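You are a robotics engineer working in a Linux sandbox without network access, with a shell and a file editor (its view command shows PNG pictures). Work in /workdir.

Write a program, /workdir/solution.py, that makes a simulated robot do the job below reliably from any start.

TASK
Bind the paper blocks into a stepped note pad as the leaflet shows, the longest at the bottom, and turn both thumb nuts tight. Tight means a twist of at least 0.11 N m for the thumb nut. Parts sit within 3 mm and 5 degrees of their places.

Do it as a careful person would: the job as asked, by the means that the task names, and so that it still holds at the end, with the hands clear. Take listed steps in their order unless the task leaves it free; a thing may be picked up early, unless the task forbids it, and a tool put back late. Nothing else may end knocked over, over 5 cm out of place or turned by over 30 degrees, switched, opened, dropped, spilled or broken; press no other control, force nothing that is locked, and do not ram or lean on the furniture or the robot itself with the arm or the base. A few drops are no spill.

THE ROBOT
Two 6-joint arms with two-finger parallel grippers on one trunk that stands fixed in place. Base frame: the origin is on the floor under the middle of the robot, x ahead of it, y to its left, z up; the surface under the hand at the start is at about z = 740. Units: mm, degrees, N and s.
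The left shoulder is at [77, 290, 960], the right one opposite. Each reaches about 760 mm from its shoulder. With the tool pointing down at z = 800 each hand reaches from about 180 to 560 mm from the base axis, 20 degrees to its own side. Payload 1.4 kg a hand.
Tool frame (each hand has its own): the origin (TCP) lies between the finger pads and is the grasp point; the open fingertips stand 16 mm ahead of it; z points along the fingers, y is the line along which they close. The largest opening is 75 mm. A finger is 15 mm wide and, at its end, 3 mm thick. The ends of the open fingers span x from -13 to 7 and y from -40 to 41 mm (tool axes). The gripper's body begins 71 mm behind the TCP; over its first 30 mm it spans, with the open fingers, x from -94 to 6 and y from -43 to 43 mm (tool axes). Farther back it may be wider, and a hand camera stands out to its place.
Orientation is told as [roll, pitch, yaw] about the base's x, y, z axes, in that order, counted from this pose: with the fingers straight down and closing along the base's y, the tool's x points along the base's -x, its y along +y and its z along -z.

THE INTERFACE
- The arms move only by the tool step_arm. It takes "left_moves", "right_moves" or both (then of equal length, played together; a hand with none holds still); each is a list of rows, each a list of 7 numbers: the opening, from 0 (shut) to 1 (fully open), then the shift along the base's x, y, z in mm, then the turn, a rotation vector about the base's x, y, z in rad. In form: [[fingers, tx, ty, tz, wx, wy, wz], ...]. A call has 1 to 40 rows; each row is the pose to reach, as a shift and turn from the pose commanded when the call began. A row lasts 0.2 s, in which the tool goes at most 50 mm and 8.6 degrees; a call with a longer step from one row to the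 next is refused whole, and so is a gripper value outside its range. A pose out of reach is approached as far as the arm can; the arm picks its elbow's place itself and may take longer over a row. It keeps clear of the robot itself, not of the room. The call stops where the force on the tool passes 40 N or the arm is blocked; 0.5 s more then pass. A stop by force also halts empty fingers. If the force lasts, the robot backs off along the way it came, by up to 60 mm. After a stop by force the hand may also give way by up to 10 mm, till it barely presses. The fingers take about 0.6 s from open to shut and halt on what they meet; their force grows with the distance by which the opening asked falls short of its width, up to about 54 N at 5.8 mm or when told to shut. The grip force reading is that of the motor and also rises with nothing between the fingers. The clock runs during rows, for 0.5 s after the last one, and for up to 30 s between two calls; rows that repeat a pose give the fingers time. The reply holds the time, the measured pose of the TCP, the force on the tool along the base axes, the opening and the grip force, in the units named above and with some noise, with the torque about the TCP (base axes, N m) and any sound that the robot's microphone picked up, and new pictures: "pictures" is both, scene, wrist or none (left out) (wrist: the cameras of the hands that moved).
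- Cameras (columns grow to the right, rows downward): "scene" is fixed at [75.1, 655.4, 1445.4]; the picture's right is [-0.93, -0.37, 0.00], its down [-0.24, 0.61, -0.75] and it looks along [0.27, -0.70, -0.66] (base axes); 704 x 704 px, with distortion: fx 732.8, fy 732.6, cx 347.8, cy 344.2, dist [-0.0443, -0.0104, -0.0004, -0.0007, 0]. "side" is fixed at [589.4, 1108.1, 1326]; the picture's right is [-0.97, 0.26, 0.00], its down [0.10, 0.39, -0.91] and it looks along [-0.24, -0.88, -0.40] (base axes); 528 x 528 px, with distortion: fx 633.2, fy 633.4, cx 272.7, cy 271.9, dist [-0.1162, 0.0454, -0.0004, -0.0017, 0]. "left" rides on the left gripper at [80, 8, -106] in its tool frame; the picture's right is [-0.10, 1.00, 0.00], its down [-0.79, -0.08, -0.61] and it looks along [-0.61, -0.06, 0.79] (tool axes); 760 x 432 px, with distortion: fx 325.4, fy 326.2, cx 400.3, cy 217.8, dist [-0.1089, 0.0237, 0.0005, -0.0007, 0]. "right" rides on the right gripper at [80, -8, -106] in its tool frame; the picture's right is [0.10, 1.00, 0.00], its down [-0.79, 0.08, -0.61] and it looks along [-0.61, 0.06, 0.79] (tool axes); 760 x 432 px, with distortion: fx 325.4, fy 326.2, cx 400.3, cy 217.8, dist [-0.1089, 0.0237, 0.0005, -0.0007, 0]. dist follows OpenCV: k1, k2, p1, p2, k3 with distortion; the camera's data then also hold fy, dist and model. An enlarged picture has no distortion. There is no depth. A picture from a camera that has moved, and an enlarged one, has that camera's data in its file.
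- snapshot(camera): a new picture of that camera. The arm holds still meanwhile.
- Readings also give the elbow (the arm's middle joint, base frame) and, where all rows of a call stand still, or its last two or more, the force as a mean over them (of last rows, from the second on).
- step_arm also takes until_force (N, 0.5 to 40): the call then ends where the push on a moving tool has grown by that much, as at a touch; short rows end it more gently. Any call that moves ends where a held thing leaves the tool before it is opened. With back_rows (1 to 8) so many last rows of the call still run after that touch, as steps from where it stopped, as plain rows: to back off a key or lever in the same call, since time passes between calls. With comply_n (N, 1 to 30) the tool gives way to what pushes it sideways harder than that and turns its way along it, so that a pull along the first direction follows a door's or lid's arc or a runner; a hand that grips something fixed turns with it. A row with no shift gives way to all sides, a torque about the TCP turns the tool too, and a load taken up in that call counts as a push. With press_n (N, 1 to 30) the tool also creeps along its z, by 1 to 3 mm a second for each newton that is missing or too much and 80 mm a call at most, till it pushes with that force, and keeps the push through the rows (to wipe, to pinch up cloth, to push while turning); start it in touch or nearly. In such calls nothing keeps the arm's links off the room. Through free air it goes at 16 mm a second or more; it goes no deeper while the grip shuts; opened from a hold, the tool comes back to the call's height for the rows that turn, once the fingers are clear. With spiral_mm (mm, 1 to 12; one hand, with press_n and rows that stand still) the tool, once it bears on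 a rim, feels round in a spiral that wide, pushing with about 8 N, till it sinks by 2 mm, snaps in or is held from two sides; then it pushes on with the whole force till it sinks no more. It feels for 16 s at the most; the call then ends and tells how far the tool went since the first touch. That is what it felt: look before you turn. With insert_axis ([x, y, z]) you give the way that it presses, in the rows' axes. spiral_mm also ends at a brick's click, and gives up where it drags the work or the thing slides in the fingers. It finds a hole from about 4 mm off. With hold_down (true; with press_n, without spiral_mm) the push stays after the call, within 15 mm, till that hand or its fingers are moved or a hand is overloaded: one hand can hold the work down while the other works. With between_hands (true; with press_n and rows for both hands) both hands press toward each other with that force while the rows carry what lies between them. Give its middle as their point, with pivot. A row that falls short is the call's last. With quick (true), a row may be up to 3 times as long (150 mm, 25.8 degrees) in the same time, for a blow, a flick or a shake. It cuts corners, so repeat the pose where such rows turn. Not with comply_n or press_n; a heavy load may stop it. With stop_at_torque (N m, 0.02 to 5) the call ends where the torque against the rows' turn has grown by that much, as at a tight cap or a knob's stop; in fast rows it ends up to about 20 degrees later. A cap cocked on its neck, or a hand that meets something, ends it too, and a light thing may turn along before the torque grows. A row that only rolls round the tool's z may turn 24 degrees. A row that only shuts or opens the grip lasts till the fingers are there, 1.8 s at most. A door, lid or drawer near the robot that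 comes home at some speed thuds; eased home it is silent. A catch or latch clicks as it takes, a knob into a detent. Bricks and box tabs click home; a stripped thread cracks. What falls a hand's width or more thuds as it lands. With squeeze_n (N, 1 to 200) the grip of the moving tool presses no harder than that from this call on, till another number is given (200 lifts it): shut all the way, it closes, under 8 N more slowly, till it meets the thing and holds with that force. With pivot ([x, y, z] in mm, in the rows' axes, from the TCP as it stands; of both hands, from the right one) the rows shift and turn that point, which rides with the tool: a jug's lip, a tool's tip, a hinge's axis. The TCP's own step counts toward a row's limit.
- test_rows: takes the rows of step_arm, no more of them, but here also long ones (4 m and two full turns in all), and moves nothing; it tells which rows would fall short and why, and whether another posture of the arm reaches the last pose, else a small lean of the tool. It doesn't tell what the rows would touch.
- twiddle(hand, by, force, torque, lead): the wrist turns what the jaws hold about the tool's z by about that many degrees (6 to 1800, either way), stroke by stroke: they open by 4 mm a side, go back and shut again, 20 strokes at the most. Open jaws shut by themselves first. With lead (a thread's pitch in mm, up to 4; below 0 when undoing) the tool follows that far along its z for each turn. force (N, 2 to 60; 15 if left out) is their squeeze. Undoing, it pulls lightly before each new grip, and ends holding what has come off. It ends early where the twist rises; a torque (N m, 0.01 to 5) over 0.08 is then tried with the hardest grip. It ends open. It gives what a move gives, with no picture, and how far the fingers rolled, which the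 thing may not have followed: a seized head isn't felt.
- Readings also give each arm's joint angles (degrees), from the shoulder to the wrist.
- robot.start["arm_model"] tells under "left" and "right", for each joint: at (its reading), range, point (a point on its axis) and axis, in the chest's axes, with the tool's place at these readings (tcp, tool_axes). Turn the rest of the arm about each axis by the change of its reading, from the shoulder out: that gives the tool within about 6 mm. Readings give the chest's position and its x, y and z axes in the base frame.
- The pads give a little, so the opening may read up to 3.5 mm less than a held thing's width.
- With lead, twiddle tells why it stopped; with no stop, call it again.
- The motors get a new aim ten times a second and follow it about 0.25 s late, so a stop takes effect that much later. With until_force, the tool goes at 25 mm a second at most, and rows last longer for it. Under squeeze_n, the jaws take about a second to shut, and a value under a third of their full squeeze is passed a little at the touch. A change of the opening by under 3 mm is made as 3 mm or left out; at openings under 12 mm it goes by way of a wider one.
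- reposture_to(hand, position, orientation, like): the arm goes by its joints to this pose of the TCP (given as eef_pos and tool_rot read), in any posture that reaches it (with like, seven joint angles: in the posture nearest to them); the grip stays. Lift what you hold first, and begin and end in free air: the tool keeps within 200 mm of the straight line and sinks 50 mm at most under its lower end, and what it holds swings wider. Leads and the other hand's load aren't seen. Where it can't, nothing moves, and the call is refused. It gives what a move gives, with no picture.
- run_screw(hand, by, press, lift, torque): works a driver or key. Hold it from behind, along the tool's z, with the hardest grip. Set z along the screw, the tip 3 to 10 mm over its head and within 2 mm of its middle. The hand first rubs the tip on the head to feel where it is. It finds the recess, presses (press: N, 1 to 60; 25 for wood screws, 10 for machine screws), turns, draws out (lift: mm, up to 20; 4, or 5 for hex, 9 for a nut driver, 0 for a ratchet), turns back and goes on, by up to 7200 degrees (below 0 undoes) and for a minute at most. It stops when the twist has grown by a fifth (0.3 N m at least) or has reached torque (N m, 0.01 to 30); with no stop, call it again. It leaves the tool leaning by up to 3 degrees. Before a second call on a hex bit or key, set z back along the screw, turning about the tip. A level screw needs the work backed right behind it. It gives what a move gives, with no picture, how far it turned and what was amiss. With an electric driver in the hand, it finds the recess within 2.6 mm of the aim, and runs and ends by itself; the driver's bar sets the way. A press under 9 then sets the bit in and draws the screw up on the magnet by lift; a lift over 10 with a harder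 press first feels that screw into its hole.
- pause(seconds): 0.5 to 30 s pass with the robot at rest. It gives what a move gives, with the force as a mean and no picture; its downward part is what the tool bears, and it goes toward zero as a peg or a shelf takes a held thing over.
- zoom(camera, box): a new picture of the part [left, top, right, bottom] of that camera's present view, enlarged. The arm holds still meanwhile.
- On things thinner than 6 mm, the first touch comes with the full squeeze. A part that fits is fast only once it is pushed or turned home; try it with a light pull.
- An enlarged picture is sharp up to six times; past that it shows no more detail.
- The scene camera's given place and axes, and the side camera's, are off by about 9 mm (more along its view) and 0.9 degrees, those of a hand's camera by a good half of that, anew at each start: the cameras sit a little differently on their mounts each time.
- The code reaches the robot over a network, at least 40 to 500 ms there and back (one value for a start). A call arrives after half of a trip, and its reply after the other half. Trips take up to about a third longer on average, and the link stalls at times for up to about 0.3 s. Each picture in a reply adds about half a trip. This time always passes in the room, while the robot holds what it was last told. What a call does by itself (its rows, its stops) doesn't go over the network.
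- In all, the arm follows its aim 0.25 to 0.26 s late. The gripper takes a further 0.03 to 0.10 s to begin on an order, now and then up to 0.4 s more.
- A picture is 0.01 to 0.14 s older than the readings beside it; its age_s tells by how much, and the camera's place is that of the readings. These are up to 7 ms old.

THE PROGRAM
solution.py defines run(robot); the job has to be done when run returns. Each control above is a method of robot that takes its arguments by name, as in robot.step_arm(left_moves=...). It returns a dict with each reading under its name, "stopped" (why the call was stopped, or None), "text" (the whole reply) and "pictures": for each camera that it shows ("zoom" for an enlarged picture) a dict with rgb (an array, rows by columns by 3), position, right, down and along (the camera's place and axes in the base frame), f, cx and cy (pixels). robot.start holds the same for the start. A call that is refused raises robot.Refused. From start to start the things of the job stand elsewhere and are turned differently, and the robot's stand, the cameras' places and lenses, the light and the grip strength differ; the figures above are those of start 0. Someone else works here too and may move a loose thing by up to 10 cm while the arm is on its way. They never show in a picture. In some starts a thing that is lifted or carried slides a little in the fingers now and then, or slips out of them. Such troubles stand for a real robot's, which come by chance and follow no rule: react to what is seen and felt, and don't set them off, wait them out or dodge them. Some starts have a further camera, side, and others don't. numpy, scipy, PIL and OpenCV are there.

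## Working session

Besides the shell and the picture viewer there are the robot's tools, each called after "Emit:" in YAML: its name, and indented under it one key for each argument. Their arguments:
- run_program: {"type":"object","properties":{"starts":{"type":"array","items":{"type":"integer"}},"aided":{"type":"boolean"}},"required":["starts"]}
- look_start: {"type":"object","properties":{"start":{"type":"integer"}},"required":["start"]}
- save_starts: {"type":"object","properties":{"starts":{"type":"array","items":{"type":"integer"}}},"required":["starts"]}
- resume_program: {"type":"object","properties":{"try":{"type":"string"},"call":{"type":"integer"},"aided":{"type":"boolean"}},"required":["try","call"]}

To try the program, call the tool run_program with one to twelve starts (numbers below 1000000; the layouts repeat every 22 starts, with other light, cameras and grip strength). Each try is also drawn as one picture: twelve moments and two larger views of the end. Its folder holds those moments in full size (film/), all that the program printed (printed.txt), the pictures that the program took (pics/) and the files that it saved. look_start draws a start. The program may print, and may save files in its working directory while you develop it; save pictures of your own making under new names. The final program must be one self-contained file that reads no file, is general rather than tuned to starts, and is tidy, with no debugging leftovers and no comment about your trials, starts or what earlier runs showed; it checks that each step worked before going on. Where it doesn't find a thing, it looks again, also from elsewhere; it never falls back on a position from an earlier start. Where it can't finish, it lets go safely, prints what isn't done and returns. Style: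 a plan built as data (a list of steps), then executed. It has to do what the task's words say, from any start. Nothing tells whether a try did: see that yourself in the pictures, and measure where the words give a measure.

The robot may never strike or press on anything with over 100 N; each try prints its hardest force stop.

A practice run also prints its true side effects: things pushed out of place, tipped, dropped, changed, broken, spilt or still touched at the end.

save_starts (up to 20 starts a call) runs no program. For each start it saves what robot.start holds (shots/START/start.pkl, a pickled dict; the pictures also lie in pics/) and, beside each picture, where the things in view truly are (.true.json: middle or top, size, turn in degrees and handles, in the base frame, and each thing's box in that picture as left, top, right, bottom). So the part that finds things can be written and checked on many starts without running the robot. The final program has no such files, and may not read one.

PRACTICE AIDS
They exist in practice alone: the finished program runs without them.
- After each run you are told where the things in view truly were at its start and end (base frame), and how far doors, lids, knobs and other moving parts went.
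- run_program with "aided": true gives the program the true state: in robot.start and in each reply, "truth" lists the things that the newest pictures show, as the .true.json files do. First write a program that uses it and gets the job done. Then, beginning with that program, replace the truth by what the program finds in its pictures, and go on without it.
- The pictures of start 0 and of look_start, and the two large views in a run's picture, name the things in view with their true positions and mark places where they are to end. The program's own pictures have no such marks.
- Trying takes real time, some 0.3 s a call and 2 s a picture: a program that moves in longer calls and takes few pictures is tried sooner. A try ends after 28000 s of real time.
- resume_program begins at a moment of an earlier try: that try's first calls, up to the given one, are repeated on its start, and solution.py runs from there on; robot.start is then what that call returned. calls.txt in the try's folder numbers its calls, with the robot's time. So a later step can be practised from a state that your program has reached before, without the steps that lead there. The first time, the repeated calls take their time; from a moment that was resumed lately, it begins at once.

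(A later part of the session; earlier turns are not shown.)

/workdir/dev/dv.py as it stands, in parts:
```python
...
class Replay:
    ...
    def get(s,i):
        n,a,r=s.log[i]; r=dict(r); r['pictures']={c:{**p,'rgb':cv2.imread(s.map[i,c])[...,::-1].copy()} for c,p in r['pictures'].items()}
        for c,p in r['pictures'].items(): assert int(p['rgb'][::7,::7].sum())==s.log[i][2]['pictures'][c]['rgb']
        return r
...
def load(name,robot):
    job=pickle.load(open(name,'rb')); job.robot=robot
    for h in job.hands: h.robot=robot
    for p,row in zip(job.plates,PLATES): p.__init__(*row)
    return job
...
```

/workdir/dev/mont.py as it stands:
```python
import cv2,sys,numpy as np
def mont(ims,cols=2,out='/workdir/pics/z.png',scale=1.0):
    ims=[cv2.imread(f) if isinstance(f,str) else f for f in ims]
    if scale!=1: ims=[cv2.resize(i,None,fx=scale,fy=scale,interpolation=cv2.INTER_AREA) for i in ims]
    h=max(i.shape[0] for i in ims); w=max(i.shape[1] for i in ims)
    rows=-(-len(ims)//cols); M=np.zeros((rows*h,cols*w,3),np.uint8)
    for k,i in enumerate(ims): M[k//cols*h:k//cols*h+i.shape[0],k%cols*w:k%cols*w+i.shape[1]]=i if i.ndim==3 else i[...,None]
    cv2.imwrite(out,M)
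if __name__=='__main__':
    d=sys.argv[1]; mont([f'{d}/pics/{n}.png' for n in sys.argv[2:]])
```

Emit:
run_program:
  starts: [202,203,204,205,206,207,208,209,210,211,212,213]

```text
start 202: the program ran to its end; ended at 1855 s after 983 calls; force stops 0; side effects: none; picture: runs/060_start202/film.png
truly, at the start (base frame, mm): purple paper block middle [572.0, 163.0, 755.0], turned -89.0 degrees; blue paper block middle [573.0, -128.0, 755.0], turned -96.0 degrees; teal paper block middle [580.0, -45.0, 755.0], turned -89.0 degrees; green paper block middle [584.0, 246.0, 755.0], turned -91.0 degrees; yellow paper block middle [588.0, -209.0, 755.0], turned -89.0 degrees; orange paper block middle [435.0, 165.0, 755.0], turned -91.0 degrees; red paper block middle [440.0, -139.0, 755.0], turned -92.0 degrees; pink paper block middle [600.0, 328.0, 755.0], turned -91.0 degrees; front cover middle [447.0, 301.0, 755.0], turned -87.0 degrees; binding bar middle [424.0, 107.0, 750.0], turned 107.0 degrees; thumb nut middle [391.0, 23.0, 747.0], turned -63.0 degrees; thumb nut middle [362.0, 70.0, 747.0], turned 60.0 degrees; back board middle [543.0, 60.0, 763.0], turned -90.0 degrees; green tape roll middle [505.0, 450.0, 747.0], turned -90.0 degrees; blue tape roll middle [440.0, 525.0, 747.0], turned -90.0 degrees; wooden core middle [529.0, 522.0, 761.0], turned -90.0 degrees
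truly, at the end (base frame, mm): purple paper block middle [545.0, 61.0, 749.0], turned -90.0 degrees; blue paper block middle [549.0, 61.0, 752.0], turned -89.0 degrees; teal paper block middle [553.0, 60.0, 755.0], turned -90.0 degrees; green paper block middle [557.0, 60.0, 758.0], turned -90.0 degrees; yellow paper block middle [562.0, 61.0, 761.0], turned -90.0 degrees; orange paper block middle [565.0, 60.0, 764.0], turned -90.0 degrees; red paper block middle [570.0, 61.0, 767.0], turned -90.0 degrees; pink paper block middle [574.0, 61.0, 770.0], turned -90.0 degrees; front cover middle [578.0, 61.0, 773.0], turned -90.0 degrees; binding bar middle [602.0, 61.0, 776.0], turned 90.0 degrees; thumb nut middle [601.0, 81.0, 786.0], turned -106.0 degrees; thumb nut middle [602.0, 41.0, 786.0], turned -38.0 degrees
could not screw the left thumb nut down: the thumb nut slipped out of the left hand
could not screw the left thumb nut down: the left hand cannot reach there
could not screw the right thumb nut down: the thumb nut slipped out of the left hand
done

start 203: the program ran to its end; ended at 1455 s after 797 calls; force stops 0; side effects: none; picture: runs/060_start203/film.png
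truly, at the start (base frame, mm): purple paper block middle [572.0, 163.0, 755.0], turned -89.0 degrees; blue paper block middle [571.0, -124.0, 755.0], turned -93.0 degrees; teal paper block middle [580.0, -45.0, 755.0], turned -89.0 degrees; green paper block middle [570.0, 250.0, 755.0], turned -90.0 degrees; yellow paper block middle [588.0, -209.0, 755.0], turned -89.0 degrees; orange paper block middle [434.0, 169.0, 755.0], turned -90.0 degrees; red paper block middle [439.0, -126.0, 755.0], turned -89.0 degrees; pink paper block middle [600.0, 328.0, 755.0], turned -91.0 degrees; front cover middle [447.0, 246.0, 755.0], turned -89.0 degrees; binding bar middle [395.0, 12.0, 742.0], turned -147.0 degrees; thumb nut middle [395.0, 70.0, 747.0], turned 33.0 degrees; thumb nut middle [361.0, 114.0, 747.0], turned -17.0 degrees; blue tape roll middle [440.0, 525.0, 747.0], turned -90.0 degrees; back board middle [543.0, 60.0, 763.0], turned -90.0 degrees; yellow tape roll middle [445.0, 615.0, 747.0], turned -90.0 degrees; green tape roll middle [505.0, 450.0, 747.0], turned -90.0 degrees
truly, at the end (base frame, mm): purple paper block middle [546.0, 61.0, 749.0], turned -90.0 degrees; blue paper block middle [550.0, 60.0, 752.0], turned -90.0 degrees; teal paper block middle [554.0, 60.0, 755.0], turned -89.0 degrees; green paper block middle [558.0, 61.0, 758.0], turned -90.0 degrees; yellow paper block middle [561.0, 61.0, 761.0], turned -90.0 degrees; orange paper block middle [565.0, 61.0, 764.0], turned -90.0 degrees; red paper block middle [570.0, 61.0, 767.0], turned -90.0 degrees; pink paper block middle [574.0, 61.0, 770.0], turned -90.0 degrees; front cover middle [578.0, 62.0, 773.0], turned -90.0 degrees; binding bar middle [602.0, 61.0, 776.0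], turned -90.0 degrees; thumb nut middle [601.0, 81.0, 786.0], turned -54.0 degrees; thumb nut middle [602.0, 41.0, 786.0], turned -100.0 degrees
could not screw the left thumb nut down: the thumb nut slipped out of the left hand
could not screw the right thumb nut down: the thumb nut slipped out of the left hand
done

start 204: the program ran to its end; ended at 1849 s after 806 calls; force stops 0; side effects: none; picture: runs/060_start204/film.png
truly, at the start (base frame, mm): purple paper block middle [572.0, 163.0, 755.0], turned -89.0 degrees; blue paper block middle [576.0, -125.0, 755.0], turned -91.0 degrees; teal paper block middle [580.0, -45.0, 755.0], turned -89.0 degrees; green paper block middle [584.0, 246.0, 755.0], turned -91.0 degrees; yellow paper block middle [588.0, -209.0, 755.0], turned -89.0 degrees; orange paper block middle [435.0, 165.0, 755.0], turned -91.0 degrees; red paper block middle [439.0, -126.0, 755.0], turned -89.0 degrees; pink paper block middle [600.0, 328.0, 755.0], turned -91.0 degrees; front cover middle [447.0, 246.0, 755.0], turned -89.0 degrees; binding bar middle [405.0, -193.0, 754.0], turned -2.0 degrees; thumb nut middle [389.0, 91.0, 747.0], turned -117.0 degrees; thumb nut middle [377.0, 27.0, 747.0], turned 143.0 degrees; blue tape roll middle [440.0, 525.0, 747.0], turned -90.0 degrees; yellow tape roll middle [445.0, 615.0, 747.0], turned -90.0 degrees; wooden core middle [529.0, 522.0, 761.0], turned -90.0 degrees; wooden core middle [529.0, 598.0, 761.0], turned -90.0 degrees
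truly, at the end (base frame, mm): purple paper block middle [546.0, 59.0, 749.0], turned -88.0 degrees; blue paper block middle [550.0, 59.0, 752.0], turned -88.0 degrees; teal paper block middle [553.0, 60.0, 755.0], turned -89.0 degrees; green paper block middle [557.0, 60.0, 758.0], turned -89.0 degrees; yellow paper block middle [561.0, 60.0, 761.0], turned -89.0 degrees; orange paper block middle [565.0, 60.0, 764.0], turned -89.0 degrees; red paper block middle [570.0, 60.0, 767.0], turned -89.0 degrees; pink paper block middle [574.0, 61.0, 770.0], turned -90.0 degrees; front cover middle [578.0, 61.0, 773.0], turned -90.0 degrees; binding bar middle [602.0, 61.0, 776.0], turned -90.0 degrees; thumb nut middle [602.0, 41.0, 786.0], turned 147.0 degrees; thumb nut middle [602.0, 81.0, 786.0], turned 45.0 degrees
could not screw the left thumb nut down: the thumb nut slipped out of the left hand
could not screw the right thumb nut down: the thumb nut slipped out of the left hand
done

start 205: the program ran to its end; ended at 1891 s after 804 calls; force stops 0; side effects: none; picture: runs/060_start205/film.png
truly, at the start (base frame, mm): purple paper block middle [522.0, 163.0, 755.0], turned -89.0 degrees; blue paper block middle [526.0, -125.0, 755.0], turned -91.0 degrees; teal paper block middle [530.0, -45.0, 755.0], turned -89.0 degrees; green paper block middle [534.0, 246.0, 755.0], turned -91.0 degrees; yellow paper block middle [538.0, -209.0, 755.0], turned -89.0 degrees; orange paper block middle [385.0, 165.0, 755.0], turned -91.0 degrees; red paper block middle [389.0, -126.0, 755.0], turned -89.0 degrees; pink paper block middle [550.0, 328.0, 755.0], turned -91.0 degrees; front cover middle [397.0, 246.0, 755.0], turned -89.0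 degrees; binding bar middle [439.0, -166.0, 752.0], turned -120.0 degrees; thumb nut middle [364.0, 37.0, 747.0], turned -18.0 degrees; thumb nut middle [363.0, 77.0, 747.0], turned -178.0 degrees; back board middle [493.0, 60.0, 763.0], turned -90.0 degrees; green tape roll middle [455.0, 450.0, 747.0], turned -90.0 degrees; leaflet middle [691.0, 73.0, 873.0], turned -90.0 degrees; red tape roll middle [552.0, 450.0, 747.0], turned -90.0 degrees
truly, at the end (base frame, mm): purple paper block middle [495.0, 60.0, 749.0], turned -89.0 degrees; blue paper block middle [499.0, 60.0, 752.0], turned -89.0 degrees; teal paper block middle [503.0, 60.0, 755.0], turned -89.0 degrees; green paper block middle [508.0, 60.0, 758.0], turned -89.0 degrees; yellow paper block middle [511.0, 60.0, 761.0], turned -89.0 degrees; orange paper block middle [516.0, 61.0, 764.0], turned -90.0 degrees; red paper block middle [519.0, 61.0, 767.0], turned -90.0 degrees; pink paper block middle [524.0, 61.0, 770.0], turned -90.0 degrees; front cover middle [528.0, 61.0, 773.0], turned -90.0 degrees; binding bar middle [552.0, 62.0, 776.0], turned -90.0 degrees; thumb nut middle [551.0, 81.0, 786.0], turned -109.0 degrees; thumb nut middle [552.0, 41.0, 786.0], turned 90.0 degrees
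could not screw the left thumb nut down: the thumb nut slipped out of the left hand
could not screw the right thumb nut down: the thumb nut slipped out of the left hand
done

start 206: the program ran to its end; ended at 2498 s after 1290 calls; force stops 0; side effects: pad nut a on the floor; picture: runs/060_start206/film.png
truly, at the start (base frame, mm): purple paper block middle [520.0, 166.0, 755.0], turned -87.0 degrees; blue paper block middle [526.0, -125.0, 755.0], turned -91.0 degrees; teal paper block middle [530.0, -45.0, 755.0], turned -89.0 degrees; green paper block middle [534.0, 246.0, 755.0], turned -91.0 degrees; yellow paper block middle [543.0, -207.0, 755.0], turned -85.0 degrees; orange paper block middle [385.0, 165.0, 755.0], turned -91.0 degrees; red paper block middle [389.0, -126.0, 755.0], turned -89.0 degrees; pink paper block middle [550.0, 328.0, 755.0], turned -91.0 degrees; front cover middle [396.0, 257.0, 755.0], turned -88.0 degrees; binding bar middle [386.0, -196.0, 746.0], turned -98.0 degrees; thumb nut middle [310.0, 39.0, 747.0], turned -78.0 degrees; thumb nut middle [372.0, 98.0, 747.0], turned -163.0 degrees; back board middle [493.0, 60.0, 763.0], turned -90.0 degrees; leaflet middle [691.0, 60.0, 873.0], turned -90.0 degrees; green tape roll middle [455.0, 450.0, 747.0], turned -90.0 degrees
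truly, at the end (base frame, mm): purple paper block middle [496.0, 60.0, 749.0], turned -91.0 degrees; blue paper block middle [499.0, 60.0, 752.0], turned -91.0 degrees; teal paper block middle [504.0, 60.0, 755.0], turned -91.0 degrees; green paper block middle [508.0, 60.0, 758.0], turned -91.0 degrees; yellow paper block middle [512.0, 60.0, 761.0], turned -91.0 degrees; orange paper block middle [516.0, 60.0, 764.0], turned -91.0 degrees; red paper block middle [519.0, 60.0, 767.0], turned -91.0 degrees; pink paper block middle [523.0, 60.0, 770.0], turned -91.0 degrees; front cover middle [527.0, 59.0, 773.0], turned -91.0 degrees; binding bar middle [551.0, 59.0, 776.0], turned -91.0 degrees; thumb nut middle [-144.0, -384.0, 8.0], turned 13.0 degrees; thumb nut middle [552.0, 80.0, 787.0], turned 126.0 degrees
could not screw the left thumb nut down: the thumb nut slipped out of the left hand
could not screw the left thumb nut down: the left hand cannot reach there
could not screw the right thumb nut down: the thumb nut slipped out of the left hand
could not screw the right thumb nut down: not to be seen: thumb nut
could not screw the right thumb nut down: not to be seen: thumb nut
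could not screw the right thumb nut down: not to be seen: thumb nut
not done: screw the right thumb nut down; tighten the right thumb nut; tighten the left thumb nut; take the hands clear

start 207: the program ran to its end; ended at 1266 s after 734 calls; force stops 0; side effects: none; picture: runs/060_start207/film.png
truly, at the start (base frame, mm): purple paper block middle [522.0, 163.0, 755.0], turned -89.0 degrees; blue paper block middle [526.0, -125.0, 755.0], turned -91.0 degrees; teal paper block middle [530.0, -45.0, 755.0], turned -89.0 degrees; green paper block middle [534.0, 246.0, 755.0], turned -91.0 degrees; yellow paper block middle [538.0, -209.0, 755.0], turned -89.0 degrees; orange paper block middle [385.0, 165.0, 755.0], turned -91.0 degrees; red paper block middle [392.0, -135.0, 755.0], turned -89.0 degrees; pink paper block middle [550.0, 328.0, 755.0], turned -91.0 degrees; front cover middle [397.0, 246.0, 755.0], turned -89.0 degrees; binding bar middle [500.0, -168.0, 754.0], turned -1.0 degrees; thumb nut middle [385.0, 84.0, 747.0], turned -143.0 degrees; thumb nut middle [329.0, 48.0, 747.0], turned 58.0 degrees; back board middle [493.0, 60.0, 763.0], turned -90.0 degrees; leaflet middle [691.0, 60.0, 873.0], turned -90.0 degrees; green tape roll middle [455.0, 450.0, 747.0], turned -90.0 degrees
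truly, at the end (base frame, mm): purple paper block middle [495.0, 60.0, 749.0], turned -90.0 degrees; blue paper block middle [500.0, 60.0, 752.0], turned -90.0 degrees; teal paper block middle [503.0, 59.0, 755.0], turned -90.0 degrees; green paper block middle [508.0, 59.0, 758.0], turned -90.0 degrees; yellow paper block middle [512.0, 60.0, 761.0], turned -90.0 degrees; orange paper block middle [516.0, 59.0, 764.0], turned -90.0 degrees; red paper block middle [520.0, 60.0, 767.0], turned -90.0 degrees; pink paper block middle [524.0, 60.0, 770.0], turned -90.0 degrees; front cover middle [528.0, 59.0, 773.0], turned -90.0 degrees; binding bar middle [552.0, 59.0, 776.0], turned -89.0 degrees; thumb nut middle [400.0, 72.0, 751.0], turned -33.0 degrees; thumb nut middle [329.0, 48.0, 747.0], turned 58.0 degrees
could not screw the left thumb nut down: the thumb nut slipped out of the left hand
could not screw the left thumb nut down: the thumb nut cannot be picked up
could not screw the left thumb nut down: the thumb nut cannot be picked up
could not screw the left thumb nut down: the thumb nut cannot be picked up
not done: screw the left thumb nut down; screw the right thumb nut down; tighten the right thumb nut; tighten the left thumb nut; take the hands clear

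start 208: the program ran to its end; ended at 1718 s after 893 calls; force stops 0; side effects: none; picture: runs/060_start208/film.png
truly, at the start (base frame, mm): purple paper block middle [572.0, 113.0, 755.0], turned -89.0 degrees; blue paper block middle [569.0, -179.0, 755.0], turned -94.0 degrees; teal paper block middle [580.0, -95.0, 755.0], turned -89.0 degrees; green paper block middle [584.0, 196.0, 755.0], turned -91.0 degrees; yellow paper block middle [588.0, -259.0, 755.0], turned -89.0 degrees; orange paper block middle [435.0, 115.0, 755.0], turned -91.0 degrees; red paper block middle [439.0, -176.0, 755.0], turned -89.0 degrees; pink paper block middle [600.0, 278.0, 755.0], turned -91.0 degrees; front cover middle [447.0, 196.0, 755.0], turned -89.0 degrees; binding bar middle [501.0, -370.0, 742.0], turned 144.0 degrees; thumb nut middle [358.0, -92.0, 747.0], turned -88.0 degrees; thumb nut middle [385.0, -35.0, 747.0], turned -89.0 degrees; blue tape roll middle [440.0, 475.0, 747.0], turned -90.0 degrees; yellow tape roll middle [445.0, 565.0, 747.0], turned -90.0 degrees; wooden core middle [529.0, 472.0, 761.0], turned -90.0 degrees; wooden core middle [529.0, 548.0, 761.0], turned -90.0 degrees
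truly, at the end (base frame, mm): purple paper block middle [546.0, 9.0, 749.0], turned -89.0 degrees; blue paper block middle [550.0, 9.0, 752.0], turned -89.0 degrees; teal paper block middle [554.0, 10.0, 755.0], turned -89.0 degrees; green paper block middle [558.0, 10.0, 758.0], turned -89.0 degrees; yellow paper block middle [562.0, 10.0, 761.0], turned -89.0 degrees; orange paper block middle [566.0, 10.0, 764.0], turned -89.0 degrees; red paper block middle [570.0, 10.0, 767.0], turned -89.0 degrees; pink paper block middle [574.0, 10.0, 770.0], turned -89.0 degrees; front cover middle [578.0, 10.0, 773.0], turned -89.0 degrees; binding bar middle [602.0, 12.0, 776.0], turned 90.0 degrees; thumb nut middle [602.0, -9.0, 786.0], turned -180.0 degrees; thumb nut middle [601.0, 31.0, 786.0], turned 165.0 degrees
could not screw the left thumb nut down: the thumb nut slipped out of the left hand
could not screw the right thumb nut down: the thumb nut slipped out of the right hand
done

start 209: the program ran to its end; ended at 1662 s after 834 calls; force stops 0; side effects: none; picture: runs/060_start209/film.png
truly, at the start (base frame, mm): purple paper block middle [522.0, 63.0, 755.0], turned -89.0 degrees; blue paper block middle [526.0, -225.0, 755.0], turned -91.0 degrees; teal paper block middle [530.0, -145.0, 755.0], turned -89.0 degrees; green paper block middle [534.0, 146.0, 755.0], turned -91.0 degrees; yellow paper block middle [538.0, -309.0, 755.0], turned -89.0 degrees; orange paper block middle [385.0, 65.0, 755.0], turned -91.0 degrees; red paper block middle [389.0, -226.0, 755.0], turned -89.0 degrees; pink paper block middle [550.0, 228.0, 755.0], turned -91.0 degrees; front cover middle [397.0, 146.0, 755.0], turned -89.0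 degrees; binding bar middle [535.0, -358.0, 752.0], turned -127.0 degrees; thumb nut middle [469.0, 14.0, 747.0], turned -5.0 degrees; thumb nut middle [358.0, -24.0, 747.0], turned -31.0 degrees; back board middle [493.0, -40.0, 763.0], turned -90.0 degrees; green tape roll middle [455.0, 350.0, 747.0], turned -90.0 degrees; blue tape roll middle [390.0, 425.0, 747.0], turned -90.0 degrees; leaflet middle [691.0, -40.0, 873.0], turned -90.0 degrees
truly, at the end (base frame, mm): purple paper block middle [496.0, -40.0, 749.0], turned -90.0 degrees; blue paper block middle [500.0, -39.0, 752.0], turned -89.0 degrees; teal paper block middle [503.0, -40.0, 755.0], turned -89.0 degrees; green paper block middle [507.0, -39.0, 758.0], turned -89.0 degrees; yellow paper block middle [512.0, -39.0, 761.0], turned -89.0 degrees; orange paper block middle [515.0, -39.0, 764.0], turned -89.0 degrees; red paper block middle [519.0, -40.0, 767.0], turned -89.0 degrees; pink paper block middle [523.0, -39.0, 770.0], turned -89.0 degrees; front cover middle [527.0, -39.0, 773.0], turned -89.0 degrees; binding bar middle [551.0, -39.0, 776.0], turned -90.0 degrees; thumb nut middle [552.0, -59.0, 786.0], turned -122.0 degrees; thumb nut middle [551.0, -19.0, 786.0], turned -42.0 degrees
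could not screw the left thumb nut down: the thumb nut slipped out of the right hand
could not screw the right thumb nut down: the thumb nut slipped out of the right hand
done

start 210: the program ran to its end; ended at 1551 s after 839 calls; force stops 0; side effects: none; picture: runs/060_start210/film.png
truly, at the start (base frame, mm): purple paper block middle [522.0, 113.0, 755.0], turned -89.0 degrees; blue paper block middle [526.0, -175.0, 755.0], turned -91.0 degrees; teal paper block middle [530.0, -95.0, 755.0], turned -89.0 degrees; green paper block middle [534.0, 196.0, 755.0], turned -91.0 degrees; yellow paper block middle [538.0, -259.0, 755.0], turned -89.0 degrees; orange paper block middle [385.0, 115.0, 755.0], turned -91.0 degrees; red paper block middle [390.0, -170.0, 755.0], turned -90.0 degrees; pink paper block middle [551.0, 273.0, 755.0], turned -91.0 degrees; front cover middle [397.0, 196.0, 755.0], turned -89.0 degrees; binding bar middle [493.0, -72.0, 759.0], turned 117.0 degrees; thumb nut middle [328.0, -38.0, 747.0], turned -79.0 degrees; thumb nut middle [379.0, -28.0, 747.0], turned 140.0 degrees; yellow tape roll middle [395.0, 565.0, 747.0], turned -90.0 degrees; blue tape roll middle [390.0, 475.0, 747.0], turned -90.0 degrees; wooden core middle [479.0, 548.0, 761.0], turned -90.0 degrees; wooden core middle [479.0, 472.0, 761.0], turned -90.0 degrees
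truly, at the end (base frame, mm): purple paper block middle [496.0, 11.0, 749.0], turned -89.0 degrees; blue paper block middle [500.0, 10.0, 752.0], turned -89.0 degrees; teal paper block middle [504.0, 10.0, 755.0], turned -89.0 degrees; green paper block middle [508.0, 10.0, 758.0], turned -89.0 degrees; yellow paper block middle [511.0, 10.0, 761.0], turned -89.0 degrees; orange paper block middle [516.0, 10.0, 764.0], turned -89.0 degrees; red paper block middle [519.0, 10.0, 767.0], turned -89.0 degrees; pink paper block middle [524.0, 11.0, 770.0], turned -90.0 degrees; front cover middle [528.0, 11.0, 773.0], turned -90.0 degrees; binding bar middle [551.0, 11.0, 776.0], turned 90.0 degrees; thumb nut middle [552.0, -9.0, 786.0], turned -135.0 degrees; thumb nut middle [552.0, 31.0, 786.0], turned 123.0 degrees
could not screw the left thumb nut down: the thumb nut slipped out of the left hand
could not screw the right thumb nut down: the thumb nut slipped out of the right hand
done

start 211: the program ran to its end; ended at 1545 s after 862 calls; force stops 0; side effects: none; picture: runs/060_start211/film.png
truly, at the start (base frame, mm): purple paper block middle [522.0, 63.0, 755.0], turned -89.0 degrees; blue paper block middle [526.0, -225.0, 755.0], turned -91.0 degrees; teal paper block middle [530.0, -145.0, 755.0], turned -89.0 degrees; green paper block middle [521.0, 148.0, 755.0], turned -88.0 degrees; yellow paper block middle [537.0, -307.0, 755.0], turned -94.0 degrees; orange paper block middle [385.0, 65.0, 755.0], turned -91.0 degrees; red paper block middle [389.0, -226.0, 755.0], turned -89.0 degrees; pink paper block middle [550.0, 228.0, 755.0], turned -91.0 degrees; front cover middle [397.0, 146.0, 755.0], turned -89.0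 degrees; binding bar middle [349.0, -85.0, 742.0], turned -175.0 degrees; thumb nut middle [305.0, -2.0, 747.0], turned -126.0 degrees; thumb nut middle [372.0, -37.0, 747.0], turned -72.0 degrees; back board middle [493.0, -40.0, 763.0], turned -90.0 degrees; green tape roll middle [455.0, 350.0, 747.0], turned -90.0 degrees; blue tape roll middle [390.0, 425.0, 747.0], turned -90.0 degrees; leaflet middle [691.0, -40.0, 873.0], turned -90.0 degrees
truly, at the end (base frame, mm): purple paper block middle [496.0, -41.0, 749.0], turned -89.0 degrees; blue paper block middle [500.0, -40.0, 752.0], turned -89.0 degrees; teal paper block middle [504.0, -40.0, 755.0], turned -90.0 degrees; green paper block middle [508.0, -40.0, 758.0], turned -90.0 degrees; yellow paper block middle [513.0, -40.0, 761.0], turned -89.0 degrees; orange paper block middle [516.0, -40.0, 764.0], turned -89.0 degrees; red paper block middle [520.0, -40.0, 767.0], turned -90.0 degrees; pink paper block middle [524.0, -40.0, 770.0], turned -90.0 degrees; front cover middle [528.0, -39.0, 773.0], turned -90.0 degrees; binding bar middle [552.0, -40.0, 776.0], turned 90.0 degrees; thumb nut middle [552.0, -59.0, 786.0], turned -165.0 degrees; thumb nut middle [552.0, -19.0, 786.0], turned -116.0 degrees
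could not screw the left thumb nut down: the thumb nut slipped out of the right hand
could not screw the left thumb nut down: the right hand cannot reach there
could not screw the right thumb nut down: the thumb nut slipped out of the right hand
done

start 212: the program ran to its end; ended at 680 s after 458 calls; force stops 0; side effects: pad yellow is still touched; picture: runs/060_start212/film.png
truly, at the start (base frame, mm): purple paper block middle [517.0, 9.0, 755.0], turned -89.0 degrees; blue paper block middle [526.0, -275.0, 755.0], turned -91.0 degrees; teal paper block middle [530.0, -195.0, 755.0], turned -89.0 degrees; green paper block middle [534.0, 96.0, 755.0], turned -91.0 degrees; yellow paper block middle [538.0, -359.0, 755.0], turned -89.0 degrees; orange paper block middle [370.0, 18.0, 755.0], turned -92.0 degrees; red paper block middle [389.0, -276.0, 755.0], turned -89.0 degrees; pink paper block middle [550.0, 178.0, 755.0], turned -91.0 degrees; front cover middle [397.0, 96.0, 755.0], turned -89.0 degrees; binding bar middle [441.0, -354.0, 752.0], turned -60.0 degrees; thumb nut middle [352.0, -75.0, 747.0], turned -22.0 degrees; thumb nut middle [390.0, -95.0, 747.0], turned 37.0 degrees; blue tape roll middle [390.0, 375.0, 747.0], turned -90.0 degrees; yellow tape roll middle [395.0, 465.0, 747.0], turned -90.0 degrees; wooden core middle [479.0, 372.0, 761.0], turned -90.0 degrees; wooden core middle [479.0, 448.0, 761.0], turned -90.0 degrees
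truly, at the end (base frame, mm): purple paper block middle [495.0, -90.0, 749.0], turned -90.0 degrees; blue paper block middle [500.0, -90.0, 752.0], turned -90.0 degrees; teal paper block middle [504.0, -90.0, 755.0], turned -90.0 degrees; green paper block middle [508.0, -88.0, 758.0], turned -91.0 degrees; yellow paper block middle [511.0, -88.0, 761.0], turned -91.0 degrees; orange paper block middle [516.0, -89.0, 764.0], turned -91.0 degrees; red paper block middle [520.0, -90.0, 767.0], turned -91.0 degrees; pink paper block middle [523.0, -89.0, 770.0], turned -91.0 degrees; front cover middle [527.0, -90.0, 772.0], turned -91.0 degrees; binding bar middle [552.0, -90.0, 776.0], turned 89.0 degrees; thumb nut middle [356.0, -131.0, 747.0], turned 106.0 degrees; thumb nut middle [390.0, -95.0, 747.0], turned 37.0 degrees; back board middle [493.0, -90.0, 763.0], turned -90.0 degrees; leaflet middle [691.0, -90.0, 873.0], turned -90.0 degrees; green tape roll middle [455.0, 300.0, 747.0], turned -90.0 degrees; wooden core middle [479.0, 372.0, 761.0], turned -90.0 degrees
could not screw the left thumb nut down: the thumb nut slipped out of the right hand
could not screw the left thumb nut down: the right hand cannot reach there
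could not screw the left thumb nut down: the right hand cannot reach there
could not screw the left thumb nut down: the right hand cannot reach there
could not take the hands clear: the right hand cannot reach there
not done: screw the left thumb nut down; screw the right thumb nut down; tighten the right thumb nut; tighten the left thumb nut; take the hands clear

start 213: the program ran to its end; ended at 1670 s after 911 calls; force stops 0; side effects: none; picture: runs/060_start213/film.png
truly, at the start (base frame, mm): purple paper block middle [472.0, 63.0, 755.0], turned -89.0 degrees; blue paper block middle [476.0, -225.0, 755.0], turned -91.0 degrees; teal paper block middle [480.0, -145.0, 755.0], turned -89.0 degrees; green paper block middle [473.0, 148.0, 755.0], turned -94.0 degrees; yellow paper block middle [488.0, -309.0, 755.0], turned -89.0 degrees; orange paper block middle [335.0, 65.0, 755.0], turned -91.0 degrees; red paper block middle [339.0, -226.0, 755.0], turned -89.0 degrees; pink paper block middle [500.0, 232.0, 755.0], turned -94.0 degrees; front cover middle [346.0, 164.0, 755.0], turned -89.0 degrees; binding bar middle [261.0, -34.0, 742.0], turned -109.0 degrees; thumb nut middle [317.0, -27.0, 747.0], turned -73.0 degrees; thumb nut middle [281.0, -101.0, 747.0], turned 20.0 degrees; back board middle [443.0, -40.0, 763.0], turned -90.0 degrees; leaflet middle [641.0, -40.0, 873.0], turned -90.0 degrees; green tape roll middle [405.0, 350.0, 747.0], turned -90.0 degrees; blue tape roll middle [340.0, 425.0, 747.0], turned -90.0 degrees
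truly, at the end (base frame, mm): purple paper block middle [446.0, -41.0, 749.0], turned -89.0 degrees; blue paper block middle [449.0, -41.0, 752.0], turned -89.0 degrees; teal paper block middle [454.0, -40.0, 755.0], turned -89.0 degrees; green paper block middle [458.0, -41.0, 758.0], turned -89.0 degrees; yellow paper block middle [462.0, -41.0, 761.0], turned -89.0 degrees; orange paper block middle [466.0, -40.0, 764.0], turned -89.0 degrees; red paper block middle [470.0, -40.0, 767.0], turned -89.0 degrees; pink paper block middle [474.0, -40.0, 770.0], turned -89.0 degrees; front cover middle [478.0, -40.0, 773.0], turned -90.0 degrees; binding bar middle [502.0, -39.0, 776.0], turned 90.0 degrees; thumb nut middle [502.0, -59.0, 786.0], turned -79.0 degrees; thumb nut middle [501.0, -19.0, 786.0], turned -25.0 degrees; wooden core middle [429.0, 422.0, 761.0], turned -90.0 degrees
could not screw the left thumb nut down: the thumb nut slipped out of the left hand
could not screw the right thumb nut down: the thumb nut slipped out of the right hand
could not screw the right thumb nut down: the right arm was stopped on its way: row 2 (row 2: the arm would meet the robot's body; short by 7.0 mm and 5.0 degrees)
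done
```

```bash
cd /workdir; for s in 212 207; do echo "#### $s"; sed -n '/== 12/,$p' runs/060_start$s/log.txt | grep -v -E "creep|sides|stroke" | cut -c1-170 | head -70; done
```

```text
#### 212
== 12 screw the left thumb nut down  call 385 t 708  
identify #82 thumb  True share 0.79 col 0.96 marks 0.61 [-141.9   15.2    0.8] 0.01 0.00 0
  down #83 thumb  0.71 [-1.3 -1.4 -0.9] 0.84
grip  thumb  right 15.10 24.00 [-2.   0.   5.5]
DROP   4 9
!!   could not screw the left thumb nut down: the thumb nut slipped out of the right hand
nut #84 thumb  0.50 0.00 0.15 [ 0.6 -2.5  6.8]
   way up   90/90:0.60 90/105:0.41 90/-90:0.34 90/75:0.33
identify #85 thumb  True share 0.66 col 0.90 marks 0.54 [-84.   35.7   0.9] 90.97 0.08 90
right  thumb  right 90 [-140.     0.     0.8] -0.00
nogrip  thumb  1 0s
nogrip  thumb  1 0s
aside  thumb  right [-140.     0.     0.8] -0.00
   way up   90/90:0.50 90/105:0.33 90/75:0.31 90/-0:0.31
identify #86 thumb  True share 0.74 col 0.78 marks 0.45 [-84.   35.5   0.9] 91.21 0.04 90
  down #87 thumb  0.78 [-0.6  2.  -0.2] 0.76
grip  thumb  right 14.80 12.00 [-2.   0.   1.5]
inspect #88 thumb  0.70 0.75 slip [-1.8 -0.3  2.1 -0.4 -0.1  1.4] at [-143.7   -1.4   21.7   -0.7    0.3    1.5]
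right  thumb  right 90 [-140.   -40.     0.8] -0.00
   way up   90/-0:0.45 90/-15:0.29 90/180:0.27 90/15:0.27
identify #89 thumb  True share 0.74 col 0.51 marks 0.38 [-139.5    1.7    0.9] -0.37 0.08 90
  down #90 thumb  0.80 [-1.8 -2.5 -1.4] 0.32
  down #91 thumb  0.84 [-0.1  0.1 -0.2] 0.32
grip  thumb  right 14.80 45.00 [-2.   0.   1.5]
inspect #92 thumb  0.80 0.64 slip [ 0.6 -0.3 -0.1  0.2 -0.5 -0. ] at [-148.1  -38.3   24.7    0.1   74.6    0.4]
!!   could not screw the left thumb nut down: the right hand cannot reach there
!!   could not screw the left thumb nut down: the right hand cannot reach there
!!   could not screw the left thumb nut down: the right hand cannot reach there
!!   could not take the hands clear: the right hand cannot reach there
!!   not done: screw the left thumb nut down; screw the right thumb nut down; tighten the right thumb nut; tighten the left thumb nut; take the hands clear
#### 207
== 12 screw the left thumb nut down  call 479 t 868  
identify #101 thumb  True share 0.78 col 0.84 marks 0.75 [-108.4   23.9    0.9] 0.01 0.01 0
  down #102 thumb  0.72 [0.5 0.  0.7] 0.81
grip  thumb  left 15.00 27.00 [-2.   0.   5.5]
DROP   5 9
!!   could not screw the left thumb nut down: the thumb nut slipped out of the left hand
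nut #103 thumb  0.39 0.11 0.18 [ 0.1 -1.2  1.6]
   way up   90/-90:0.40 90/90:0.32 0/-0:0.26 90/15:0.25
identify #104 thumb  False share 0.54 col 0.57 marks 0.11 [-37.2  22.   20.1] -93.45 0.05 90
   way up   0/-0:0.50 90/105:0.31 90/-75:0.30 90/-165:0.29
identify #105 thumb  False share 0.72 col 0.99 marks 0.41 [-164.2  -11.6    0.9] -0.02 0.01 0
   way up   0/-0:0.35 90/-105:0.33 90/90:0.31 90/-60:0.29
identify #106 thumb  True share 0.67 col 0.70 marks 0.41 [-93.5  12.2   0.9] 0.00 0.05 0
   way up   90/90:0.35 180/-0:0.25 90/-0:0.24 90/15:0.24
identify #107 thumb  False share 0.50 col 0.26 marks 0.13 [-86.8  12.4   3.4] 85.61 0.01 90
   way up   0/-0:0.38 180/-0:0.27 90/-105:0.24 90/105:0.20
identify #108 thumb  False share 0.56 col 0.65 marks 0.24 [-92.5  11.9   0.8] -0.00 0.03 0
   way up   0/-0:0.57 180/-0:0.29 90/60:0.27 90/105:0.25
identify #109 thumb  False share 0.80 col 0.63 marks 0.48 [-163.9  -12.6    0.8] -0.01 0.04 0
   way up   0/-0:0.50 90/-75:0.30 90/105:0.30 180/-0:0.29
identify #110 thumb  False share 0.73 col 0.98 marks 0.41 [-164.2  -11.7    0.9] -0.02 0.01 0
   way up   0/-0:0.34 90/-105:0.32 90/90:0.31 90/-60:0.29
identify #111 thumb  True share 0.68 col 0.72 marks 0.39 [-93.4  12.1   0.9] 0.00 0.05 0
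   way up   90/90:0.36 180/-0:0.28 90/15:0.28 90/-15:0.27
identify #112 thumb  True share 0.58 col 0.47 marks 0.18 [-87.1  12.8   2.9] 88.29 0.03 90
right  thumb  left 90 [-120.     0.     0.8] 90.00
nogrip  thumb  1 0s
nogrip  thumb  1 0s
aside  thumb  left [-120.     0.     0.8] -0.00
   way up   90/-105:0.26 0/-0:0.25 90/90:0.25 180/-0:0.21
identify #113 thumb  False share 0.44 col 0.62 marks 0.21 [-91.7  11.2   0.9] -104.34 0.01 90
   way up   0/-0:0.39 180/-0:0.32 90/-105:0.26 90/-120:0.20
identify #114 thumb  False share 0.59 col 0.76 marks 0.25 [-92.6  11.8   0.9] -0.03 0.02 0
   way up   0/-0:0.54 180/-0:0.29 90/60:0.27 90/105:0.25
identify #115 thumb  False share 0.78 col 0.57 marks 0.45 [-164.   -12.8    0.8] -0.01 0.01 0
   way up   0/-0:0.51 90/105:0.30 90/-75:0.29 180/-0:0.29
identify #116 thumb  False share 0.67 col 0.98 marks 0.41 [-164.2  -11.6    1. ] -0.02 0.01 0
   way up   0/-0:0.34 90/-105:0.31 90/90:0.30 90/45:0.29
identify #117 thumb  True share 0.65 col 0.74 marks 0.39 [-93.5  12.1   0.9] 0.01 0.05 0
   way up   90/90:0.35 90/15:0.25 90/-90:0.25 90/-0:0.24
identify #118 thumb  True share 0.55 col 0.38 marks 0.27 [-86.6  12.7   4.4] 90.70 0.01 90
right  thumb  left 90 [-120.   -20.     0.8] 60.00
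nogrip  thumb  1 0s
nogrip  thumb  1 0s
aside  thumb  left [-120.     0.     0.8] 30.00
   way up   90/180:0.38 90/-0:0.27 90/75:0.23 90/-135:0.22
identify #119 thumb  False share 0.51 col 0.05 marks 0.35 [-79.9   5.6   7.7] -178.92 0.02 90
   way up   0/-0:0.40 180/-0:0.26 90/-105:0.26 90/105:0.22
identify #120 thumb  True share 0.62 col 0.63 marks 0.34 [-94.7  11.8   0.9] -0.00 0.02 0
   way up   90/90:0.33 90/-0:0.26 90/-15:0.25 90/15:0.24
identify #121 thumb  False share 0.51 col 0.49 marks 0.16 [-88.6  16.8   0.9] 91.39 0.02 90
   way up   0/-0:0.35 180/-0:0.26 90/-105:0.22 90/-15:0.21
identify #122 thumb  False share 0.62 col 0.74 marks 0.22 [-92.5  11.9   0.9] -0.03 0.01 0
   way up   0/-0:0.56 180/-0:0.29 90/60:0.26 90/-165:0.25
identify #123 thumb  False share 0.77 col 0.60 marks 0.49 [-163.9  -12.6    1. ] -0.01 0.03 0
   way up   0/-0:0.48 90/105:0.30 90/-75:0.30 180/-0:0.29
identify #124 thumb  False share 0.71 col 0.98 marks 0.40 [-164.1  -11.5    0.9] -0.02 0.01 0
   way up   0/-0:0.35 90/-105:0.33 90/90:0.30 180/-0:0.29
identify #125 thumb  True share 0.67 col 0.75 marks 0.38 [-93.5  12.1   0.9] 0.01 0.05 0
   way up   90/90:0.36 90/-0:0.27 90/15:0.27 90/-15:0.26
identify #126 thumb  True share 0.58 col 0.40 marks 0.30 [-87.1  12.6   2.5] 91.51 0.07 90
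right  thumb  left 90 [-120.     0.     0.8] 90.00
nogrip  thumb  1 0s
nogrip  thumb  1 0s
aside  thumb  left [-120.     0.     0.8] -0.00
   way up   0/-0:0.25 90/-90:0.23 90/-105:0.23 180/-0:0.22
identify #127 thumb  True share 0.59 col 0.53 marks 0.28 [-93.7  11.6   0.9] -0.00 0.01 0
!!   could not screw the left thumb nut down: the thumb nut cannot be picked up
   way up   90/90:0.31 90/15:0.22 180/-0:0.20 90/-0:0.20
identify #128 thumb  False share 0.49 col 0.40 marks 0.12 [-87.5  12.9   1.1] 87.09 0.05 90
```

```bash
cd /workdir; for s in 202 206 211 213; do echo "#### $s"; sed -n '/== 12/,$p' runs/060_start$s/log.txt | grep -v -E "creep|sides|stroke|way up" | cut -c1-170 | grep -B6 -A3 -E "cannot reach|would meet" | head -24; done
```

```text
#### 202
identify #105 thumb  True share 0.70 col 0.77 marks 0.36 [-119.1  -17.2    0.9] 60.65 0.01 90
right  thumb  left 90 [-120.    40.     0.8] 30.00
identify #106 thumb  True share 0.77 col 0.69 marks 0.51 [-118.9  -17.5    0.9] 59.78 0.05 90
  down #107 thumb  0.81 [-1.  -0.3 -1.4] 0.42
  down #108 thumb  0.79 [-1.  -1.1 -1. ] 0.39
grip  thumb  left 14.90 45.00 [2.  0.  1.5]
!!   could not screw the left thumb nut down: the left hand cannot reach there
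inspect #109 thumb  0.69 0.74 slip [ 0.9 -0.2 -0.  -0.1 -0.2 -0.6] at [-151.1  -19.5   20.1    0.1   -0.2   59.2]
right  thumb  left 90 [-120.     0.     0.8] 60.00
identify #110 thumb  True share 0.76 col 0.68 marks 0.49 [-150.7  -22.4    0.8] 60.83 0.00 90
#### 206
grip  thumb  left 14.60 18.00 [2.  0.  7.5]
inspect #90 thumb  0.71 0.76 slip [ 1.1 -0.2  1.7  1.9 -0.2 -0.6] at [-120.7   -1.5   22.3    2.2    0.5   29.8]
right  thumb  left 90 [-160.    20.     0.8] -0.00
identify #91 thumb  True share 0.70 col 0.62 marks 0.41 [-123.2    1.9    0.9] 28.38 0.08 90
  down #92 thumb  0.83 [ 0.3  2.  -0.4] 0.39
grip  thumb  left 14.80 45.00 [-2.   0.   1.5]
!!   could not screw the left thumb nut down: the left hand cannot reach there
inspect #93 thumb  0.69 0.63 slip [ 0.  -0.1 -1.5 -0.4  7.2 -1.2] at [-148.9   -1.4   20.1   -0.3    7.    -1.1]
right  thumb  left 90 [-120.   -20.     0.8] 60.00
identify #94 thumb  True share 0.74 col 0.57 marks 0.46 [-151.6    0.9    1. ] 1.43 0.03 90
#### 211
identify #93 thumb  True share 0.71 col 0.75 marks 0.45 [-70.9   7.9   7.9] 4.25 0.14 90
right  thumb  right 90 [-140.     0.     0.8] -0.00
identify #94 thumb  True share 0.58 col 0.76 marks 0.41 [-71.1   7.5   8.1] 2.95 0.09 90
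  down #95 thumb  0.70 [-0.3 -0.7 -1.1] 0.47
grip  thumb  right 14.90 45.00 [-2.   0.   1.5]
inspect #96 thumb  0.79 0.54 slip [-0.9 -0.4  0.4  0.6 -5.3  0.6] at [-149.     0.    25.7    0.8   70.     0.5]
!!   could not screw the left thumb nut down: the right hand cannot reach there
inspect #97 thumb  0.53 0.68 slip [-0.3  0.2  0.1 -0.3 -1.2  0.6] at [-149.2   -3.    22.5   -0.5   -0.8    0.2]
right  thumb  right 90 [-140.   -40.     0.8] -0.00
nogrip  thumb  1 0s
#### 213
identify #117 thumb  True share 0.71 col 0.80 marks 0.45 [-86.4 -58.5   0.9] 64.13 0.04 90
  down #118 thumb  0.70 [ 1.5 -0.5  0.8] 0.59
grip  thumb  right 14.80 21.00 [-1.9 -0.5  1.5]
inspect #119 thumb  0.70 0.52 slip [-0.2 -0.5  1.4 -0.   1.7  1.3] at [-119.8  -40.7   21.4    0.6    1.6  -28.6]
right  thumb  right 90 [-140.     0.     0.8] -0.00
identify #120 thumb  True share 0.73 col 0.69 marks 0.45 [-119.7  -41.3    0.8] -12.78 0.05 90
stopped   row 2 (row 2: the arm would meet the robot's body; short by 7.0 mm and 5.0 degrees) 27.80 [-128.3  -36.5   49. ]
!!   could not screw the right thumb nut down: the right arm was stopped on its way: row 2 (row 2: the arm would meet the robot's body; short by 7.0 mm and 5.0 degrees)
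right  thumb  right 90 [-140.     0.     0.8] -0.00
nogrip  thumb  1 0s
nogrip  thumb  1 0s
```

```bash
cd /workdir; tail -12 runs/060_start212/calls.txt | cut -c1-250; ls runs/060_start212/film | tail -4; cd dev; python3 - <<'E'
from dv import *
job=load('/workdir/runs/060_start212/job12.pkl',None)
h=job.hands[1]; print(h.low,h.high,h.rest)
f=open('/workdir/runs/060_start212/rec.pkl','rb'); pickle.load(f); log=[]
try:
    while 1: log.append(pickle.load(f))
except EOFError: pass
for n,k,r in log[-14:]:
    print(n,len(k.get('right_moves',[])),r.get('right_eef_pos'),r.get('right_tool_rot'),r.get('right_joint angles'),r.get('right_wrist_force'),r.get('right_opening'))
E
```

```text
447 663.3 s pause
448 663.4 s snapshot
449 665.5 s step_arm
450 666.9 s step_arm
451 671.4 s step_arm
452 672.5 s pause
453 672.6 s snapshot
454 672.7 s zoom
455 674.9 s step_arm
456 676.9 s step_arm
457 678.3 s step_arm
458 680.4 s step_arm
08_366s.png
09_462s.png
10_642s.png
11_680s.png
[-148.  -88.    2.  -88.    2. -118.] [173. 118. 175.  88. 178. 118.] [-3.27 14.67 93.8  71.31 89.74 -3.61]
snapshot 0 None None None None None
step_arm 4 [342.4, -87.0, 755.0] [-0.3, -43.0, 1.0] [46.5, 27.2, 0.0, 140.3, -20.5, 119.3, 36.8] [-0.4, -0.5, 0.4] 28.0
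pause 0 [342.4, -87.0, 755.0] [-0.3, -43.0, 1.0] [46.5, 27.2, 0.0, 140.3, -20.5, 119.3, 36.8] [-0.1, -0.6, -0.2] 28.0
snapshot 0 None None None None None
step_arm 3 [342.4, -86.7, 755.1] [-0.7, -42.6, 1.2] [46.5, 27.2, 0.0, 139.8, -19.4, 119.3, 36.9] [-0.1, -1.1, -0.7] 14.8
step_arm 4 [343.2, -87.2, 786.3] [-0.6, -42.7, 1.2] [46.4, 20.0, 0.0, 139.0, -11.5, 119.3, 36.8] [-0.1, -0.1, -1.2] 14.8
step_arm 19 [357.8, -128.2, 782.5] [2.3, 32.2, 1.7] [21.7, 66.6, 0.0, 60.9, 82.5, 77.2, 17.3] [0.0, -0.5, -0.4] 14.8
pause 0 [357.7, -128.2, 782.4] [2.3, 32.2, 1.7] [21.7, 66.6, 0.0, 60.9, 82.5, 77.2, 17.3] [-0.4, -0.7, -0.4] 14.8
snapshot 0 None None None None None
zoom 0 None None None None None
step_arm 3 [359.9, -130.3, 772.7] [1.9, 32.4, 1.1] [21.4, 68.2, 0.0, 60.1, 81.9, 77.5, 17.4] [-1.3, -1.1, -0.2] 14.8
step_arm 7 [358.7, -129.2, 770.4] [1.7, 32.6, 1.1] [21.6, 68.6, 0.0, 59.9, 81.9, 77.5, 17.6] [0.4, -0.4, 0.8] 14.8
step_arm 3 [358.2, -129.5, 769.9] [1.6, 32.8, 1.0] [21.6, 68.9, 0.0, 59.7, 82.1, 77.5, 17.6] [1.8, -0.6, 2.4] 28.0
step_arm 0 [358.3, -129.5, 769.9] [1.6, 32.8, 1.0] [21.6, 68.9, 0.0, 59.7, 82.1, 77.5, 17.6] [0.8, -0.1, 2.4] 28.0
```

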